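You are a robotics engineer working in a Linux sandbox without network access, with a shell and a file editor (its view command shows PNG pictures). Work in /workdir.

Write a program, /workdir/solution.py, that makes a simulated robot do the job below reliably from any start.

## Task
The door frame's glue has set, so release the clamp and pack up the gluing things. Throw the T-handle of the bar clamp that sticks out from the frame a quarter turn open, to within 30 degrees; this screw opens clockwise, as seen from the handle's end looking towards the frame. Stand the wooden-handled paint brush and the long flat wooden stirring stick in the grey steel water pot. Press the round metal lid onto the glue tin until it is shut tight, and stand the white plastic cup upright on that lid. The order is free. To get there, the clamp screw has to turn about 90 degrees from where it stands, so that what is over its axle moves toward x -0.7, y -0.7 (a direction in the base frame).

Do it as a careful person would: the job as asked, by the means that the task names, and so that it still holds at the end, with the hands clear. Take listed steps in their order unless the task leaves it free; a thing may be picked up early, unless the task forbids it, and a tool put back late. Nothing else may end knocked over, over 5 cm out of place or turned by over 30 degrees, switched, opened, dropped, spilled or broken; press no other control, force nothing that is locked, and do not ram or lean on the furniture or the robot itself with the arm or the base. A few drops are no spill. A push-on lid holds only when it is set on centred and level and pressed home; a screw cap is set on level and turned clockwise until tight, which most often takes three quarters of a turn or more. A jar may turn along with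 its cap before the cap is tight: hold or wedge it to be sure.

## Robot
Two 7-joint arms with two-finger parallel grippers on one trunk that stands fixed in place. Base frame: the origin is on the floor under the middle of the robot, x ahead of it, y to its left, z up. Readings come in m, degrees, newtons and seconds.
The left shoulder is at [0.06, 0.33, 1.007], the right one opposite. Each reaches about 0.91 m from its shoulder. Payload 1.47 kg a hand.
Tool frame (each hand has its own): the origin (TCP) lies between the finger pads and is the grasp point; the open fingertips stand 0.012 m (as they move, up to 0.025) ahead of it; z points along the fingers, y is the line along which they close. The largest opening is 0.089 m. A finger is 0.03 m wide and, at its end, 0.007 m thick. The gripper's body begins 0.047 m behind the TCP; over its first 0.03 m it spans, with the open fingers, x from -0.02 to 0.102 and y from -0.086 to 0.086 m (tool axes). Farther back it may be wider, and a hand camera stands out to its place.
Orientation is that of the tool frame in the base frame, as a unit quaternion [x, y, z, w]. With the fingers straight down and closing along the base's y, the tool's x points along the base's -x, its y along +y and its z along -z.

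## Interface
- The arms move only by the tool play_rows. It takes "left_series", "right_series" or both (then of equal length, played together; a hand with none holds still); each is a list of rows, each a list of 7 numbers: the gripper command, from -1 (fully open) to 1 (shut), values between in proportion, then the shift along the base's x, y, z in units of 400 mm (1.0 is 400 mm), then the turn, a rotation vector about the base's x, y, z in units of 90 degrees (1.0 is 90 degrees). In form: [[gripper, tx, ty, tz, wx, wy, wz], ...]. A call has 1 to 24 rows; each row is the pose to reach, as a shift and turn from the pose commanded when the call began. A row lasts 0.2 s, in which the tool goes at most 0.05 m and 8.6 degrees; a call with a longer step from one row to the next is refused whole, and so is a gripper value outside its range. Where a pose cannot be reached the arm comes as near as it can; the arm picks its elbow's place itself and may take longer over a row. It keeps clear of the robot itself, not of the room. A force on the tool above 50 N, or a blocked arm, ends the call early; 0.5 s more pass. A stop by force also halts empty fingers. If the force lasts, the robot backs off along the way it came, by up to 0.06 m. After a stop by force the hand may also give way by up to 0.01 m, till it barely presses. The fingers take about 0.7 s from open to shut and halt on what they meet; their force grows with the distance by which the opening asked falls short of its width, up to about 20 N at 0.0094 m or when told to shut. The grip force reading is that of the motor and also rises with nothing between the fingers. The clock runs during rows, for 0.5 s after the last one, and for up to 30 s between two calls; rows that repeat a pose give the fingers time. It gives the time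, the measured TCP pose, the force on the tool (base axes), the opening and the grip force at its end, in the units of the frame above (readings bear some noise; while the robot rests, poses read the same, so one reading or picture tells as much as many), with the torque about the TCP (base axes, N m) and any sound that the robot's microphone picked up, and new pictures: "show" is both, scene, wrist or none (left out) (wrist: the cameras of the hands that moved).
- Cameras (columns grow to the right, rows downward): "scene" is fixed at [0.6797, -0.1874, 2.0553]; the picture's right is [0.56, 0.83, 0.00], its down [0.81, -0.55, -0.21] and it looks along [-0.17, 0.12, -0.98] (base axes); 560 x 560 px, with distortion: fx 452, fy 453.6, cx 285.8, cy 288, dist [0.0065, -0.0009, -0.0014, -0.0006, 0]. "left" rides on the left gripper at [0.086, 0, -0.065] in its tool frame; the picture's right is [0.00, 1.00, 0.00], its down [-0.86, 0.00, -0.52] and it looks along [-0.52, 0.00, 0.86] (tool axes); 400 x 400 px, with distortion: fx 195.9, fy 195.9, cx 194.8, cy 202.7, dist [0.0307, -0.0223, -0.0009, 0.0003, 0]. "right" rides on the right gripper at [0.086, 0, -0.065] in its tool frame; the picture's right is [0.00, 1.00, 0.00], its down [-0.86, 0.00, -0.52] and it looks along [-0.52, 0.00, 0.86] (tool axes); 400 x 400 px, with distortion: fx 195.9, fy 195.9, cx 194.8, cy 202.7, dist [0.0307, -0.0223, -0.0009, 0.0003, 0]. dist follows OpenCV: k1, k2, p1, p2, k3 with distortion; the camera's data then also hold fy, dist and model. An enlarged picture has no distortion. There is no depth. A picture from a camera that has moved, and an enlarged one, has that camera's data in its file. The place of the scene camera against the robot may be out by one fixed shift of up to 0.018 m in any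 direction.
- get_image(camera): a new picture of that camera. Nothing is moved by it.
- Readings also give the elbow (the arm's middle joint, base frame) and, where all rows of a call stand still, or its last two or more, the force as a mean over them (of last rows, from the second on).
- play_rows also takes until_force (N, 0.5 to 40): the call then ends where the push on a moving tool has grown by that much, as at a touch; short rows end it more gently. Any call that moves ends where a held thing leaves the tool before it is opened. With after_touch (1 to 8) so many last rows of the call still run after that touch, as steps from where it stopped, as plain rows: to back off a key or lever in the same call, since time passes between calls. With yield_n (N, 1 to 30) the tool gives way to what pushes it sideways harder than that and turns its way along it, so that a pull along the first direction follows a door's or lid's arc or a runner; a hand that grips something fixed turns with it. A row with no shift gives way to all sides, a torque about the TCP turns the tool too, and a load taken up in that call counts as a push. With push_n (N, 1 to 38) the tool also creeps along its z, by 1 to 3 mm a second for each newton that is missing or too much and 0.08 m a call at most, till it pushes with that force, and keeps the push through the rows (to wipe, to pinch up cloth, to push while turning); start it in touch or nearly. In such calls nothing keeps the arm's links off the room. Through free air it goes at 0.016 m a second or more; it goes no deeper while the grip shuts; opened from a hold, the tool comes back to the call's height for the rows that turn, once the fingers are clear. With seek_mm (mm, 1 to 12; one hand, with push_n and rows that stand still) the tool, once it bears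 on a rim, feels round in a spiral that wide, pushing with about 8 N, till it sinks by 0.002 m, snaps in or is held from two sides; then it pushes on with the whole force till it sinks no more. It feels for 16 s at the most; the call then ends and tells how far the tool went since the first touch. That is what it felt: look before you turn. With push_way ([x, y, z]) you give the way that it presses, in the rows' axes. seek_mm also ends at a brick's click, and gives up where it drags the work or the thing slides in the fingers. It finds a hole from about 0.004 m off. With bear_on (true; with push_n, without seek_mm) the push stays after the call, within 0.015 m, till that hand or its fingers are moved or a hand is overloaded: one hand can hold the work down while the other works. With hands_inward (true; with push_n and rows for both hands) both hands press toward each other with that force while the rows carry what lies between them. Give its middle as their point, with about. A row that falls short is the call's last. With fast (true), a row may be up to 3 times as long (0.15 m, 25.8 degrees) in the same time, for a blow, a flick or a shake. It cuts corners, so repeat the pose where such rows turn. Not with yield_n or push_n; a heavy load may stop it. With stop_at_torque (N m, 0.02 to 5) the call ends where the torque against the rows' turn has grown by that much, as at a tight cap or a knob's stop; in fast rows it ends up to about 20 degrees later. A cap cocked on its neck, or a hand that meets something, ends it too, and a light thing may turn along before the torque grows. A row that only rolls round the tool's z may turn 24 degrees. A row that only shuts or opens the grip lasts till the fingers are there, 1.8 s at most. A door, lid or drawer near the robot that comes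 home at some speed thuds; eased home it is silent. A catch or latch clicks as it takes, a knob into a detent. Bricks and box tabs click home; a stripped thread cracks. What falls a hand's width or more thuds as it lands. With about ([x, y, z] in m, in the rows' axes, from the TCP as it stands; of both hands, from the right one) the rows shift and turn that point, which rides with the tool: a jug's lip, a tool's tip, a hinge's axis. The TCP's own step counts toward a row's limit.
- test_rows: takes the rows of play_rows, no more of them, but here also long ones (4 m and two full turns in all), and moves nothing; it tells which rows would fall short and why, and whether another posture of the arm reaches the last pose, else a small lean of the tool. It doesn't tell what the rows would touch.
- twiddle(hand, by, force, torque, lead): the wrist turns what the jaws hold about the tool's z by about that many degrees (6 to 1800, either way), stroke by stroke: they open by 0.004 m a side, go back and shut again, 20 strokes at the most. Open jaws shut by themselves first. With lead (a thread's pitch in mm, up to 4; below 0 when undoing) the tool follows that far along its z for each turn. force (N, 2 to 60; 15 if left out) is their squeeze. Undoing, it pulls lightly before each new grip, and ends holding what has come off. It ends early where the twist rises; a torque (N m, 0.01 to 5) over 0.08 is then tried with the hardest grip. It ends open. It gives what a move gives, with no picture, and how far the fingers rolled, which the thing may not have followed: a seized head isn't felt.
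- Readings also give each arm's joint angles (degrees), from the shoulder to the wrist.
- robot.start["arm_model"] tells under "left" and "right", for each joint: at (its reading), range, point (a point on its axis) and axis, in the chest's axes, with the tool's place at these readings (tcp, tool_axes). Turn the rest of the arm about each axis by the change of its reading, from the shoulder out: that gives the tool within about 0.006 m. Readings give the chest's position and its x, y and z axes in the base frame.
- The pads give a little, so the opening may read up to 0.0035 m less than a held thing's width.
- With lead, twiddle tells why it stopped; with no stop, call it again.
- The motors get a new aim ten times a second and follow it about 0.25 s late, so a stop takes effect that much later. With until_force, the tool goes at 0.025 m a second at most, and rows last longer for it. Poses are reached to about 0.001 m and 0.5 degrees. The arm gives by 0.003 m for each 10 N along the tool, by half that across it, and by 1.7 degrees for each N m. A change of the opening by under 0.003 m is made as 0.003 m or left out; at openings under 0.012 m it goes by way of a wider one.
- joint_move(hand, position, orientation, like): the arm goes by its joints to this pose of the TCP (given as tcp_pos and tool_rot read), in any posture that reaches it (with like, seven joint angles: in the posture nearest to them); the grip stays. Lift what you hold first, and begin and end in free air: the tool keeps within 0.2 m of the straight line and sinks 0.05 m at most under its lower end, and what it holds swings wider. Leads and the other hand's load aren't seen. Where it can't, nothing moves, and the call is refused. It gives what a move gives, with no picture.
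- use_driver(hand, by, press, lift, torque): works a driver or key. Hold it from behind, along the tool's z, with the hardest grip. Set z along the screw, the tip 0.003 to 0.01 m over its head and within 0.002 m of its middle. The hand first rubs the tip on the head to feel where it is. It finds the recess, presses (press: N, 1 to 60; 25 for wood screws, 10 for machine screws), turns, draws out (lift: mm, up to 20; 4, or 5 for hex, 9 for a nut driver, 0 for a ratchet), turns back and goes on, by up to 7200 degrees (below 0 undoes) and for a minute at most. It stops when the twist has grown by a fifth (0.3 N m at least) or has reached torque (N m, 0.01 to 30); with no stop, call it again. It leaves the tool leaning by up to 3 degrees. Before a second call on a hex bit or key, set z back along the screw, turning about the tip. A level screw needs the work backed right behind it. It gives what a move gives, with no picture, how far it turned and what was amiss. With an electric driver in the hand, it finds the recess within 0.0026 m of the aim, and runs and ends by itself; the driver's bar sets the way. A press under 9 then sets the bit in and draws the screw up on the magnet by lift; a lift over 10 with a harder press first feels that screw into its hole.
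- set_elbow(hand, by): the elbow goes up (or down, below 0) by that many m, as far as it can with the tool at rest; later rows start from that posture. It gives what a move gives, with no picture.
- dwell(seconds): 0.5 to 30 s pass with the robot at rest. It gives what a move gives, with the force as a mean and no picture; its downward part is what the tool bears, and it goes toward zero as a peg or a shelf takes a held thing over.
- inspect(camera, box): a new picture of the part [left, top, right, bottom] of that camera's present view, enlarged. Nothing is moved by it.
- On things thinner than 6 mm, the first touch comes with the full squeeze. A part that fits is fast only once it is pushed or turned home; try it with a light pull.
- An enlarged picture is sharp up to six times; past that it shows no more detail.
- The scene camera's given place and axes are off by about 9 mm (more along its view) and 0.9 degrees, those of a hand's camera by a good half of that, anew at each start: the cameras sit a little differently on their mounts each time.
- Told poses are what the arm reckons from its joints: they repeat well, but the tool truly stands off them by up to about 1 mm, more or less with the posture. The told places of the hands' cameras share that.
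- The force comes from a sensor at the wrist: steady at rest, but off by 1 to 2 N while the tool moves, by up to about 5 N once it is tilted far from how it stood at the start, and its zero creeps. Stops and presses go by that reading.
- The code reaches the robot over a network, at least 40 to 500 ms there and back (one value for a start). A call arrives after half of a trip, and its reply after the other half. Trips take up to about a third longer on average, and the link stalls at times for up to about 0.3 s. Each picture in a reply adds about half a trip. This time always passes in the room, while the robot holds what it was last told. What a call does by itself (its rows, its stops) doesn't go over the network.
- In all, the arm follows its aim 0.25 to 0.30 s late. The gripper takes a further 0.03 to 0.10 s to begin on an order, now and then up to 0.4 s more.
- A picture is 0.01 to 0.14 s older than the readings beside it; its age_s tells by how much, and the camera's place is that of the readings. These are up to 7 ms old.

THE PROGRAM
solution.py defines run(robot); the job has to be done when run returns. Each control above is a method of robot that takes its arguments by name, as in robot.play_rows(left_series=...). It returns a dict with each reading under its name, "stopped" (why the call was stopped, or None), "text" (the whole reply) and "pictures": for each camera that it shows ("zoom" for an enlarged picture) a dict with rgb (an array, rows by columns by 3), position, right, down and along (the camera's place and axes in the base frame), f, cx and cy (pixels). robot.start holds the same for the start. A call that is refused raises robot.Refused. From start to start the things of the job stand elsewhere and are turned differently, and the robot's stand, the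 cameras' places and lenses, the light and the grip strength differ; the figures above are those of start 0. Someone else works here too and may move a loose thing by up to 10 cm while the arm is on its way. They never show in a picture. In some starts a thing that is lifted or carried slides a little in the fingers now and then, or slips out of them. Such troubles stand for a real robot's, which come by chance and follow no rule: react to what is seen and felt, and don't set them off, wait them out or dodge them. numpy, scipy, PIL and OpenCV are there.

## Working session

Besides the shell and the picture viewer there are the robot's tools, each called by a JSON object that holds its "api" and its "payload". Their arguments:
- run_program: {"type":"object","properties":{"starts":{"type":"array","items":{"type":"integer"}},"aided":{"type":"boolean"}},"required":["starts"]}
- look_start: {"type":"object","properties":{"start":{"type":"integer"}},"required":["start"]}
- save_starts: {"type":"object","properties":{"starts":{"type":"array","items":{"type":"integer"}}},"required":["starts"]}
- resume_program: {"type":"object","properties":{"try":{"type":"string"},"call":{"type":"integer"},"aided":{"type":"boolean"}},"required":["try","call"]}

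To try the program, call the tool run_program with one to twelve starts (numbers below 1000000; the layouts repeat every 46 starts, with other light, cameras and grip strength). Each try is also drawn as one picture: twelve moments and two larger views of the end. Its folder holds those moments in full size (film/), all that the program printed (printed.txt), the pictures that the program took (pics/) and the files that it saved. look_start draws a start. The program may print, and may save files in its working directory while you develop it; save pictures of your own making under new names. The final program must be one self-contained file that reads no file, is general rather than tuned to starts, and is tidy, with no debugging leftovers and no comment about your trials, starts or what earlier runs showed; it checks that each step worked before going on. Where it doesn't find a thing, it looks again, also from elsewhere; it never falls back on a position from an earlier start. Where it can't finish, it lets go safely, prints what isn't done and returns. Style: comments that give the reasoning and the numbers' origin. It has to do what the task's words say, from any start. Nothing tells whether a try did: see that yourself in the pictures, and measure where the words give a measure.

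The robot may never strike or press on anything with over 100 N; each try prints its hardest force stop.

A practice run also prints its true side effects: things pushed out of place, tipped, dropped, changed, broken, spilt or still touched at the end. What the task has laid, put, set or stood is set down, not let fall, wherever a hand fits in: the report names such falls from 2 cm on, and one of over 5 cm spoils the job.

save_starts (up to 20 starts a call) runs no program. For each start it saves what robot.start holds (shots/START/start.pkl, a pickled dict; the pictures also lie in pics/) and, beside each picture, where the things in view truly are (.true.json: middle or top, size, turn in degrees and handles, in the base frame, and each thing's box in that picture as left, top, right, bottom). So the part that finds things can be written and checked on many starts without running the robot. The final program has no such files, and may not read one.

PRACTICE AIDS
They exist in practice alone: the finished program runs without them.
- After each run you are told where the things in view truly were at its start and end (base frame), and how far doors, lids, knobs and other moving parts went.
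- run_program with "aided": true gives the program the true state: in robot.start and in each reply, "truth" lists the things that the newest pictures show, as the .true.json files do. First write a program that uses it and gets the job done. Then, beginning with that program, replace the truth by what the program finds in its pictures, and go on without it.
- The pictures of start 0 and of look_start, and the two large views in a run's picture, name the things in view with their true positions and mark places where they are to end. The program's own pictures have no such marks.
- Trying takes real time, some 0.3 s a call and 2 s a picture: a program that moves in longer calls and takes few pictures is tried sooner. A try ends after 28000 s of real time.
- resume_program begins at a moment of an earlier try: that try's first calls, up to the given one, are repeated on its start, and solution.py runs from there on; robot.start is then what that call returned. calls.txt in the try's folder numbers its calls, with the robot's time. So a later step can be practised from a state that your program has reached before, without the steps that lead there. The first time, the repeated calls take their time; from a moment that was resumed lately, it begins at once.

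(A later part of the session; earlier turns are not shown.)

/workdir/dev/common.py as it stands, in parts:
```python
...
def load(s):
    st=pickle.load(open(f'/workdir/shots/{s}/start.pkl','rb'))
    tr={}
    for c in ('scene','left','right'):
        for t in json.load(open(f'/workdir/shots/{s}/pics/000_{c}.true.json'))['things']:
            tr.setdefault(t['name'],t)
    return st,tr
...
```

```bash
cd /workdir; cat dev/common.py; cat dev/base.py; cat dev/ex9.py
```

```text
import pickle, json, numpy as np, cv2
def load(s):
    st=pickle.load(open(f'/workdir/shots/{s}/start.pkl','rb'))
    tr={}
    for c in ('scene','left','right'):
        for t in json.load(open(f'/workdir/shots/{s}/pics/000_{c}.true.json'))['things']:
            tr.setdefault(t['name'],t)
    return st,tr
def sheet(ims,cols,path,scale=1.0):
    ims=[cv2.resize(i,None,fx=scale,fy=scale,interpolation=cv2.INTER_AREA if scale<1 else cv2.INTER_CUBIC) if scale!=1 else i for i in ims]
    h=max(i.shape[0] for i in ims); w=max(i.shape[1] for i in ims)
    rows=(len(ims)+cols-1)//cols
    S=np.zeros((rows*h,cols*w,3),np.uint8)
    for k,i in enumerate(ims):
        if i.ndim==2: i=np.dstack([i]*3)
        S[k//cols*h:k//cols*h+i.shape[0],k%cols*w:k%cols*w+i.shape[1]]=i
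    cv2.imwrite(path,S[:,:,::-1])
def proj(c,P):
    d=np.asarray(P,float)-c['position']; z=d@c['along']; x=(d@c['right'])/z; y=(d@c['down'])/z
    if 'dist' in c:
        k1,k2,p1,p2,k3=c['dist']; r2=x*x+y*y; k=1+k1*r2+k2*r2*r2+k3*r2**3
        x,y=x*k+2*p1*x*y+p2*(r2+2*x*x), y*k+p1*(r2+2*y*y)+2*p2*x*y
    return np.stack([c['cx']+c['f']*x,c['cy']+c.get('fy',c['f'])*y],-1)
def rect(c,o,u,v,hu,hv,res,grid=0.02):
    a,b=np.meshgrid(np.arange(-hu,hu,res),np.arange(hv,-hv,-res))
    uv=proj(c,np.array(o)+a[...,None]*np.array(u)+b[...,None]*np.array(v)).astype('f')
    im=cv2.remap(c['rgb'],uv[...,0],uv[...,1],cv2.INTER_LINEAR)
    if grid:
        ov=im.copy()
        for t in np.arange(-20,21)*grid:
            x=int(round((t+hu)/res)); y=int(round((hv-t)/res))
            if 0<=x<im.shape[1]: ov[:,x]=(255,0,0) if t==0 else (0,160,255); cv2.putText(ov,'%d'%round(t*1000),(x+2,12),0,0.4,(255,255,0))
            if 0<=y<im.shape[0]: ov[y]=(255,0,0) if t==0 else (0,160,255); cv2.putText(ov,'%d'%round(t*1000),(2,y-2),0,0.4,(255,255,0))
        im=cv2.addWeighted(im,0.4,ov,0.6,0)
    return im
import numpy as np, cv2, pickle
np.set_printoptions(suppress=True,linewidth=200)
def G(w): return float(np.clip(1-2*w/0.089,-1,1))
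from scipy.spatial.transform import Rotation as Rot
def unit(v):
    v=np.asarray(v,float); return v/np.linalg.norm(v)
def frame(z,y):
    z=unit(z); y=np.asarray(y,float); y=unit(y-z*(y@z)); return np.column_stack([np.cross(y,z),y,z])
class Arm:
    def __init__(s,robot,side):
        s.r=robot; s.side=side; s.grip=-1; s.read(robot.start if 'time' in robot.start else robot.dwell(seconds=0.5)); s.grip=G(s.w); s.cp=s.p.copy(); s.cR=s.R.copy()
    def read(s,rep):
        s.rep=rep; s.p=np.array(rep[s.side+'_tcp_pos']); s.R=Rot.from_quat(rep[s.side+'_tool_rot']).as_matrix()
        s.w=rep[s.side+'_gripper_width']; s.F=np.array(rep[s.side+'_ft_force']); s.T=np.array(rep[s.side+'_wrist_torque']); s.q=np.array(rep[s.side+'_joint angles'])
    def play(s,poses,**kw):
        for k in range(0,len(poses),24):
            ch=poses[k:k+24]
            rows=[[float(g),*((p-s.cp)/0.4).tolist(),*(Rot.from_matrix(R@s.cR.T).as_rotvec()/(np.pi/2)).tolist()] for p,R,g in ch]
            rep=s.r.play_rows(**{s.side+'_series':rows},**kw); s.read(rep)
            s.cp,s.cR,s.grip=ch[-1]
            ex=[l for l in rep['text'].split('\n') if not l.startswith(('left_','right_','chest','time')) and 'joints allow' not in l]
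            ex=[l[:150] for l in ex if 'changed by as much' not in l]
            if ex: print('   TEXT',ex)
            if rep['stopped'] or np.linalg.norm(s.p-s.cp)>0.004 and np.linalg.norm(s.F)<4 or kw.get('push_n') or kw.get('yield_n'):
                s.cp=s.p.copy(); s.cR=s.R.copy()
            if rep['stopped'] or 'out of reach' in rep['text']: s.cp=s.p.copy(); s.cR=s.R.copy(); break
        return rep
    def go(s,p=None,R=None,g=None,step=0.04,ang=7,hold=1,**kw):
        p=s.cp if p is None else np.array(p,float); R=s.cR if R is None else R; g=s.grip if g is None else g
        rv=Rot.from_matrix(R@s.cR.T).as_rotvec()
        n=max(1,int(np.ceil(max(np.linalg.norm(p-s.cp)/step,np.degrees(np.linalg.norm(rv))/ang))))
        poses=[(s.cp+(p-s.cp)*k/n,Rot.from_rotvec(rv*k/n).as_matrix()@s.cR,g) for k in range(1,n+1)]
        return s.play(poses+[poses[-1]]*hold,**kw)
    def jm(s,p,R,like=None):
        kw={} if like is None else {'like':list(like)}
        rep=s.r.joint_move(hand=s.side,position=[float(x) for x in p],orientation=Rot.from_matrix(R).as_quat().tolist(),**kw); s.read(rep); s.cp=np.array(p,float); s.cR=R
    def say(s,tag=''):
        print(tag,'t',s.rep['time'],'p',np.round(s.p,4),'err',np.round((s.p-s.cp)*1000,1),'rot',round(np.degrees(np.linalg.norm(Rot.from_matrix(s.R@s.cR.T).as_rotvec())),2),'w',s.w,'gf',s.rep[s.side+'_grip_force'],'F',s.F,'T',s.T,'q',s.q)
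def save(name,pic):
    cv2.imwrite(name+'.png',pic['rgb'][:,:,::-1]); pickle.dump(pic,open(name+'.pkl','wb'))

def Dn(a): return frame([0,0,-1],[-np.sin(np.radians(a)),np.cos(np.radians(a)),0])
class Dev:
    def __init__(s,robot):
        s.r=robot; s.c=robot.get_image(camera='scene')['pictures']['scene']
    def tru(s,n):
        for cam in ('scene','right','left'):
            for t in s.r.get_image(camera=cam)['truth']:
                if t['name']==n: return {k:v for k,v in t.items() if k not in('size','shut_open','moves')}
    def zoom(s,name,p,h,cam='scene'):
        c=s.c if cam=='scene' else s.r.get_image(camera=cam)['pictures'][cam]
        d=np.array(p)-c['position']; u=c['cx']+c['f']*(d@c['right'])/(d@c['along']); v=c['cy']+c['f']*(d@c['down'])/(d@c['along']); n=c['rgb'].shape[0]
        u=np.clip(u,h,n-h); v=np.clip(v,h,n-h)
        save(name,s.r.inspect(camera=cam,box=[int(u-h),int(v-h),int(u+h),int(v+h)])['pictures']['zoom'])
def aim(A,cam,target,y=None):
    a=unit(np.array(target)-cam); y=unit(np.cross([0,0,1],a)) if y is None else unit(y-a*(a@y))
    B=np.column_stack([np.cross(y,a),y,a]); a0=unit([-0.52,0,0.86]); B0=np.column_stack([np.cross([0,1,0],a0),[0,1,0],a0])
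    R=B@B0.T; return np.array(cam)-R@np.array([0.086,0,-0.065]),R
def run(robot):
    D=Dev(robot); L=Arm(robot,'left'); Z=np.array([0,0,1.])
    t=D.tru('clamp screw'); ax=unit(t['axis']); c=np.array(t['pivot'])-ax*0.043; u=np.cross(Z,ax)
    print(c,u)
    Q=frame(-Z,ax)
    if Q[0,0]>0: Q=frame(-Z,-ax)
    L.go(c-u*0.065+Z*0.25,Q,g=G(0.0)); L.say()
    L.go(c-u*0.065+Z*0.045); L.go(c-u*0.065,step=0.003,until_force=2,hold=0); L.say('touch')
    def pos(th,r=0.066):
        th=np.radians(th); e=-u*np.cos(th)-Z*np.sin(th); n=-u*np.sin(th)+Z*np.cos(th)
        return c+e*r+n*0.0065-u*0.011+Z*0.0242
    L.go(L.cp+Z*0.005); L.go(pos(-5))
    for th in range(0,51,5):
        L.go(pos(th),hold=1); print(th,np.round(L.p-L.cp,4),L.F,L.T,D.tru('clamp screw')['now'])
    L.go(L.cp-u*0.02+Z*0.01); L.go(L.cp+Z*0.17); 
    def pos2(th,r=0.07):
        th=np.radians(th); e=u*np.cos(th)+Z*np.sin(th); n=u*np.sin(th)-Z*np.cos(th)
        return c+e*r+n*0.0065+u*0.015+Z*0.012
    L.go(pos2(45)+u*0.025+Z*0.08); L.go(pos2(45)+u*0.025); 
    for th in range(45,96,5):
        L.go(pos2(th),hold=1); print(th,np.round(L.p-L.cp,4),L.F,L.T,D.tru('clamp screw')['now'])
    L.go(L.cp+u*0.02); L.go(L.cp+Z*0.1,show='wrist')
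    D.zoom('g0',c,50)
```

View /workdir/start0/pics/000_scene.png

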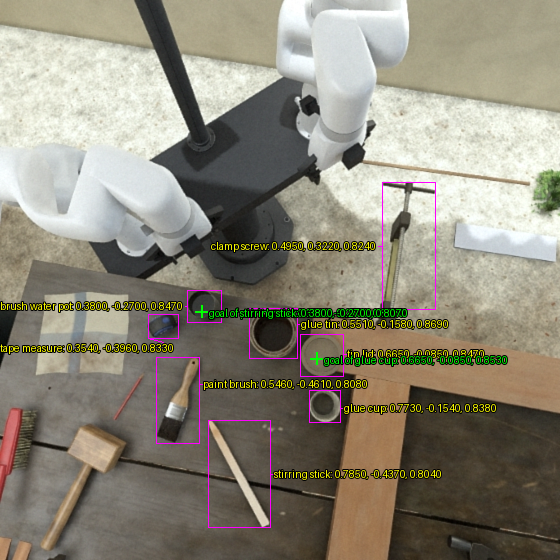

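```bash
cd /workdir; python3 -c "
import sys; sys.path.insert(0,'dev')
from common import *
st,tr=load(0)
print(st.keys())
print(json.dumps(st['arm_model'],default=lambda a:a.tolist()))
print(st['text'])
for k,v in tr.items(): print(k,{a:b for a,b in v.items() if a not in ('name','box')})
"; ls viz | head -80; ls runs/012_start0 runs/013_start0
```

```text
dict_keys(['stopped', 'text', 'time', 'left_tcp_pos', 'left_tool_rot', 'left_ft_force', 'left_wrist_torque', 'left_gripper_width', 'left_grip_force', 'left_joint angles', 'left_elbow', 'right_tcp_pos', 'right_tool_rot', 'right_ft_force', 'right_wrist_torque', 'right_gripper_width', 'right_grip_force', 'right_joint angles', 'right_elbow', 'chest position', 'chest axes', 'pictures', 'arm_model'])
{"left": {"at": [51.69, -14.55, -14.24, 91.12, -3.58, 103.03, -143.01], "range": [[-175.0, 175.0], [-116.0, 118.0], [-175.0, 175.0], [-3.0, 181.0], [-175.0, 175.0], [-95.0, 178.0], [-175.0, 175.0]], "point": [[0.06, 0.33, 0.0], [0.06, 0.33, 0.0], [0.0144, 0.3878, 0.2836], [0.055, 0.3571, 0.2964], [0.3104, 0.1703, 0.4487], [0.3104, 0.1703, 0.4487], [0.3709, 0.1245, 0.3516]], "axis": [[0.0, 0.0, -1.0], [0.7847, 0.6199, 0.0], [0.1558, -0.1972, -0.9679], [0.613, 0.7877, -0.0618], [-0.7775, 0.5874, -0.2246], [0.603, 0.7977, -0.0009], [0.0012, 0.0003, 1.0]], "slides": [false, false, false, false, false, false, false], "tcp": [0.3708, 0.1244, 0.2018], "tool_axes": [[-1.0, 0.0016, 0.0012], [0.0016, 1.0, -0.0003], [-0.0012, -0.0003, -1.0]]}, "right": {"at": [69.65, -33.84, -26.76, 107.52, -14.91, 102.93, -136.41], "range": [[-175.0, 175.0], [-116.0, 118.0], [-175.0, 175.0], [-3.0, 181.0], [-175.0, 175.0], [-95.0, 178.0], [-175.0, 175.0]], "point": [[0.06, -0.33, 0.0], [0.06, -0.33, 0.0], [0.0033, -0.483, 0.2434], [0.039, -0.4547, 0.2695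], [0.2826, -0.2509, 0.4192], [0.2826, -0.2509, 0.4192], [0.3377, -0.1986, 0.3222]], "axis": [[0.0, 0.0, 1.0], [-0.9376, 0.3478, 0.0], [-0.1937, -0.5221, 0.8306], [-0.7071, 0.6612, 0.2507], [0.7068, 0.671, 0.2241], [-0.6885, 0.7253, 0.0], [0.0002, 0.0001, -1.0]], "slides": [false, false, false, false, false, false, false], "tcp": [0.3378, -0.1985, 0.1724], "tool_axes": [[-1.0, 0.0014, -0.0002], [0.0014, 1.0, 0.0001], [0.0002, 0.0001, -1.0]]}}
time: 0.0
left_tcp_pos: [0.3707, 0.1245, 1.2088]
left_tool_rot: [0.001, 1.0, 0.0, -0.001]
left_ft_force: [0.0, 0.0, 0.0]
left_wrist_torque: [0.0, 0.0, 0.0]
left_gripper_width: 0.0889
left_grip_force: 0.1
left_joint angles: [51.7, -14.6, -14.2, 91.1, -3.6, 103.0, -143.0]
left_elbow: [0.055, 0.357, 1.3031]
right_tcp_pos: [0.3376, -0.1986, 1.1796]
right_tool_rot: [0.001, 1.0, 0.0, 0.0]
right_ft_force: [0.0, 0.0, 0.0]
right_wrist_torque: [0.0, 0.0, 0.0]
right_gripper_width: 0.0889
right_grip_force: 0.0
right_joint angles: [69.6, -33.8, -26.8, 107.5, -14.9, 102.9, -136.4]
right_elbow: [0.039, -0.4549, 1.2761]
chest position: [-0.0001, 0.0002, 1.0072]
chest axes: [[1.0, -0.0002, 0.0], [0.0002, 1.0, 0.0], [0.0, 0.0, 1.0]]
clamp screw {'centre': [0.495, 0.322, 0.824], 'handles': [[0.452, 0.432, 0.824]], 'moves': 'turns', 'axis': [0.71, -0.71, 0.0], 'pivot': [0.444, 0.373, 0.824], 'now': -0.0, 'shut_open': [-5400.0, 1980.0]}
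paint brush {'centre': [0.546, -0.461, 0.808], 'size': [0.22, 0.051, 0.017], 'yaw': -53.0, 'tilt': 0, 'foot_top_z': [0.8, 0.817], 'handles': [[0.507, -0.41, 0.808]]}
brush water pot {'centre': [0.38, -0.27, 0.847], 'size': [0.072, 0.072, 0.095], 'yaw': -37.0, 'tilt': 0, 'foot_top_z': [0.8, 0.895]}
glue tin {'centre': [0.551, -0.158, 0.869], 'size': [0.116, 0.116, 0.138], 'yaw': 52.0, 'tilt': 0, 'foot_top_z': [0.8, 0.938]}
stirring stick {'centre': [0.785, -0.437, 0.804], 'size': [0.302, 0.021, 0.008], 'yaw': 176.0, 'tilt': 0, 'foot_top_z': [0.8, 0.808]}
glue cup {'centre': [0.773, -0.154, 0.838], 'size': [0.078, 0.076, 0.075], 'yaw': 52.0, 'tilt': 0, 'foot_top_z': [0.8, 0.875]}
tin lid {'centre': [0.665, -0.085, 0.847], 'size': [0.11, 0.11, 0.007], 'yaw': 45.0, 'tilt': 0, 'foot_top_z': [0.843, 0.85]}
tape measure {'centre': [0.354, -0.396, 0.833], 'size': [0.072, 0.032, 0.067], 'yaw': 85.0, 'tilt': 1, 'foot_top_z': [0.8, 0.867]}
a.png
b.png
scenes0.png
scenes12.png
scenes24.png
scenes36.png
truth.txt
runs/012_start0:
calls.txt
film
film.png
g2.pkl
g2.png
g3.pkl
g3.png
pics
printed.txt
solution.py

runs/013_start0:
calls.txt
film
film.png
pics
printed.txt
solution.py
```

```bash
cd /workdir; python3 -c "
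import sys; sys.path.insert(0,'dev')
from common import *
np.set_printoptions(suppress=True,precision=2)
for s in range(46):
    st,tr=load(s)
    def g(n,yaw=False):
        if n not in tr: return '   --      '+('     ' if yaw else '')
        c=tr[n]['centre']; return '%5.2f %5.2f'%(c[0],c[1])+(' %4d'%tr[n]['yaw'] if yaw else '')
    cl=tr.get('clamp screw')
    print('%2d'%s,'lid',g('tin lid'),'tin',g('glue tin'),'cup',g('glue cup'),'pot',g('brush water pot'),'br',g('paint brush',1),'st',g('stirring stick',1),'tape',g('tape measure'),'cl',np.round(cl['pivot'][:2],2) if cl else None, round(np.degrees(np.arctan2(cl['axis'][1],cl['axis'][0]))) if cl else None)
"
```

```text
 0 lid  0.67 -0.09 tin  0.55 -0.16 cup  0.77 -0.15 pot  0.38 -0.27 br  0.55 -0.46  -53 st  0.79 -0.44  176 tape  0.35 -0.40 cl [0.44 0.37] -45
 1 lid  0.70 -0.12 tin  0.57 -0.25 cup  0.81 -0.20 pot  0.49 -0.48 br  0.75 -0.52  -58 st  0.81 -0.35  135 tape  0.39 -0.43 cl [0.48 0.34] -45
 2 lid  0.46 -0.58 tin  0.28 -0.52 cup  0.50 -0.87 pot  0.12 -0.54 br  0.17 -0.78  -26 st  0.37 -0.80   90 tape    --       cl [ 0.63 -0.1 ] -90
 3 lid  0.46 -0.58 tin  0.30 -0.54 cup  0.49 -0.72 pot  0.11 -0.60 br  0.20 -0.83   -4 st  0.37 -0.80   90 tape    --       cl [ 0.63 -0.1 ] -90
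 4 lid  0.67 -0.09 tin  0.60 -0.22 cup  0.80 -0.19 pot  0.40 -0.26 br  0.60 -0.43  151 st  0.85 -0.40   96 tape  0.35 -0.40 cl [0.44 0.37] -45
 5 lid  0.67 -0.16 tin  0.53 -0.22 cup  0.91 -0.36 pot  0.65 -0.38 br  0.57 -0.43  135 st  0.78 -0.60   77 tape  0.35 -0.47 cl [0.44 0.3 ] -45
 6 lid  0.67 -0.09 tin  0.54 -0.21 cup  0.78 -0.17 pot  0.47 -0.37 br  0.65 -0.30 -115 st  0.86 -0.40  -69 tape  0.35 -0.40 cl [0.44 0.37] -45
 7 lid  0.67 -0.09 tin  0.50 -0.27 cup  0.90 -0.29 pot  0.50 -0.49 br  0.64 -0.47  126 st  0.92 -0.46   56 tape  0.35 -0.40 cl [0.44 0.37] -45
 8 lid  0.67 -0.09 tin  0.54 -0.21 cup  0.78 -0.26 pot  0.41 -0.28 br  0.57 -0.33 -137 st  0.78 -0.44  157 tape  0.35 -0.40 cl [0.44 0.37] -45
 9 lid  0.70 -0.12 tin  0.57 -0.25 cup  0.85 -0.25 pot  0.66 -0.36 br  0.66 -0.53   45 st  0.73 -0.55 -140 tape  0.39 -0.43 cl [0.48 0.34] -45
10 lid  0.41 -0.53 tin  0.20 -0.47 cup  0.31 -0.81 pot  0.16 -0.60 br  0.10 -0.78 -167 st  0.29 -0.97  -16 tape    --       cl [ 0.58 -0.05] -90
11 lid  0.67 -0.16 tin  0.53 -0.32 cup  0.88 -0.35 pot  0.42 -0.40 br  0.63 -0.49   96 st  0.79 -0.42  -32 tape  0.35 -0.47 cl [0.44 0.3 ] -45
12 lid  0.67 -0.09 tin  0.47 -0.24 cup  0.79 -0.17 pot  0.55 -0.47 br  0.72 -0.38  149 st  0.76 -0.30  135 tape  0.35 -0.40 cl [0.44 0.37] -45
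13 lid  0.46 -0.58 tin  0.20 -0.65 cup  0.48 -0.72 pot  0.15 -0.51 br  0.04 -0.81   92 st  0.34 -0.92 -133 tape    --       cl [ 0.63 -0.1 ] -90
14 lid  0.70 -0.05 tin  0.57 -0.18 cup  0.81 -0.15 pot  0.48 -0.32 br  0.64 -0.33   57 st  0.81 -0.31 -147 tape  0.39 -0.36 cl [0.48 0.41] -45
15 lid  0.52 -0.37 tin  0.40 -0.47 cup  0.64 -0.47 pot  0.26 -0.59 br  0.49 -0.67   70 st  0.74 -0.71  -91 tape  0.21 -0.68 cl [0.3  0.09] -45
16 lid  0.70 -0.12 tin  0.63 -0.33 cup  0.89 -0.34 pot  0.46 -0.48 br  0.68 -0.58  -88 st  0.79 -0.34  135 tape  0.39 -0.43 cl [0.48 0.34] -45
17 lid  0.67 -0.09 tin  0.54 -0.16 cup  0.89 -0.32 pot  0.51 -0.41 br  0.57 -0.36  135 st  0.81 -0.49  170 tape  0.35 -0.40 cl [0.44 0.37] -45
18 lid  0.46 -0.53 tin  0.28 -0.53 cup  0.45 -0.81 pot  0.15 -0.48 br  0.09 -0.71  -55 st  0.30 -0.94  171 tape    --       cl [ 0.63 -0.05] -90
19 lid  0.67 -0.09 tin  0.46 -0.22 cup  0.91 -0.30 pot  0.51 -0.47 br  0.68 -0.56 -152 st  0.77 -0.33  121 tape  0.35 -0.40 cl [0.44 0.37] -45
20 lid  0.67 -0.09 tin  0.54 -0.19 cup  0.85 -0.28 pot  0.41 -0.30 br  0.62 -0.41  172 st  0.76 -0.30  135 tape  0.35 -0.40 cl [0.44 0.37] -45
21 lid  0.67 -0.09 tin  0.58 -0.22 cup  0.75 -0.21 pot  0.44 -0.28 br  0.60 -0.42 -126 st  0.80 -0.38 -149 tape  0.35 -0.40 cl [0.44 0.37] -45
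22 lid  0.70 -0.12 tin  0.50 -0.30 cup  0.90 -0.30 pot  0.54 -0.50 br  0.76 -0.45  145 st  0.76 -0.30  -41 tape  0.39 -0.43 cl [0.48 0.34] -45
23 lid  0.70 -0.12 tin  0.54 -0.25 cup  0.87 -0.28 pot  0.47 -0.35 br  0.59 -0.49  140 st  0.81 -0.55  123 tape  0.39 -0.43 cl [0.48 0.34] -45
24 lid  0.63 -0.12 tin  0.50 -0.25 cup  0.84 -0.29 pot  0.47 -0.50 br  0.54 -0.40  135 st  0.73 -0.34  152 tape  0.32 -0.43 cl [0.41 0.34] -45
25 lid  0.41 -0.58 tin  0.26 -0.63 cup  0.41 -0.85 pot  0.07 -0.54 br  0.06 -0.74   57 st  0.26 -0.92   65 tape    --       cl [ 0.58 -0.1 ] -90
26 lid  0.67 -0.09 tin  0.55 -0.16 cup  0.77 -0.24 pot  0.40 -0.28 br  0.54 -0.53  -34 st  0.83 -0.46 -177 tape  0.35 -0.40 cl [0.44 0.37] -45
27 lid  0.70 -0.12 tin  0.57 -0.25 cup  0.83 -0.24 pot  0.49 -0.34 br  0.66 -0.45  151 st  0.82 -0.39  -42 tape    --       cl [0.48 0.34] -45
28 lid  0.67 -0.09 tin  0.57 -0.19 cup  0.81 -0.19 pot  0.46 -0.31 br  0.55 -0.42   63 st  0.83 -0.48  -99 tape  0.35 -0.40 cl [0.44 0.37] -45
29 lid  0.67 -0.09 tin  0.55 -0.17 cup  0.90 -0.30 pot  0.54 -0.41 br  0.65 -0.48 -160 st  0.76 -0.30  135 tape  0.35 -0.40 cl [0.44 0.37] -45
30 lid  0.63 -0.12 tin  0.48 -0.17 cup  0.73 -0.19 pot  0.53 -0.50 br  0.48 -0.36   43 st  0.78 -0.45  157 tape  0.32 -0.43 cl [0.41 0.34] -45
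31 lid  0.67 -0.09 tin  0.54 -0.16 cup  0.84 -0.21 pot  0.45 -0.37 br  0.64 -0.31   76 st  0.82 -0.48   94 tape  0.35 -0.40 cl [0.44 0.37] -45
32 lid  0.67 -0.09 tin  0.65 -0.28 cup  0.81 -0.19 pot  0.51 -0.42 br  0.50 -0.17   -2 st  0.81 -0.44  -69 tape  0.35 -0.40 cl [0.44 0.37] -45
33 lid  0.67 -0.09 tin  0.48 -0.17 cup  0.87 -0.28 pot  0.50 -0.46 br  0.66 -0.40  -73 st  0.73 -0.29  125 tape  0.35 -0.40 cl [0.44 0.37] -45
34 lid  0.41 -0.58 tin  0.28 -0.59 cup  0.44 -0.72 pot  0.07 -0.78 br  0.15 -0.71   90 st  0.28 -0.93   34 tape    --       cl [ 0.58 -0.1 ] -90
35 lid  0.63 -0.12 tin  0.50 -0.21 cup  0.82 -0.30 pot  0.37 -0.31 br  0.60 -0.43   84 st  0.72 -0.34  135 tape  0.32 -0.43 cl [0.41 0.34] -45
36 lid  0.67 -0.09 tin  0.49 -0.17 cup  0.77 -0.15 pot  0.51 -0.51 br  0.63 -0.30   25 st  0.83 -0.37   92 tape  0.35 -0.40 cl [0.44 0.37] -45
37 lid  0.67 -0.09 tin  0.44 -0.30 cup  0.84 -0.23 pot  0.50 -0.47 br  0.68 -0.41 -124 st  0.79 -0.44 -145 tape  0.35 -0.40 cl [0.44 0.37] -45
38 lid  0.67 -0.09 tin  0.55 -0.18 cup  0.70 -0.23 pot  0.49 -0.40 br  0.61 -0.45 -145 st  0.85 -0.50   34 tape  0.35 -0.40 cl [0.44 0.37] -45
39 lid  0.63 -0.12 tin  0.47 -0.22 cup  0.81 -0.32 pot  0.38 -0.31 br  0.54 -0.48  108 st  0.69 -0.43  147 tape  0.32 -0.43 cl [0.41 0.34] -45
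40 lid  0.67 -0.09 tin  0.52 -0.20 cup  0.78 -0.18 pot  0.41 -0.28 br  0.66 -0.46  169 st  0.75 -0.32  -47 tape  0.35 -0.40 cl [0.44 0.37] -45
41 lid  0.67 -0.09 tin  0.57 -0.18 cup  0.81 -0.20 pot  0.47 -0.32 br  0.68 -0.46   69 st  0.81 -0.34  135 tape  0.35 -0.40 cl [0.44 0.37] -45
42 lid  0.70 -0.12 tin  0.52 -0.29 cup  0.88 -0.27 pot  0.60 -0.51 br  0.68 -0.40  129 st  0.73 -0.32  135 tape  0.39 -0.43 cl [0.48 0.34] -45
43 lid  0.67 -0.09 tin  0.57 -0.17 cup  0.82 -0.23 pot  0.49 -0.29 br  0.57 -0.47  -51 st  0.77 -0.37  161 tape  0.35 -0.40 cl [0.44 0.37] -45
44 lid  0.67 -0.09 tin  0.48 -0.20 cup  0.80 -0.18 pot  0.43 -0.32 br  0.61 -0.38 -158 st  0.79 -0.48   43 tape  0.35 -0.40 cl [0.44 0.37] -45
45 lid  0.67 -0.09 tin  0.45 -0.21 cup  0.87 -0.30 pot  0.52 -0.43 br  0.72 -0.28 -145 st  0.73 -0.52   39 tape  0.35 -0.40 cl [0.44 0.37] -45
```

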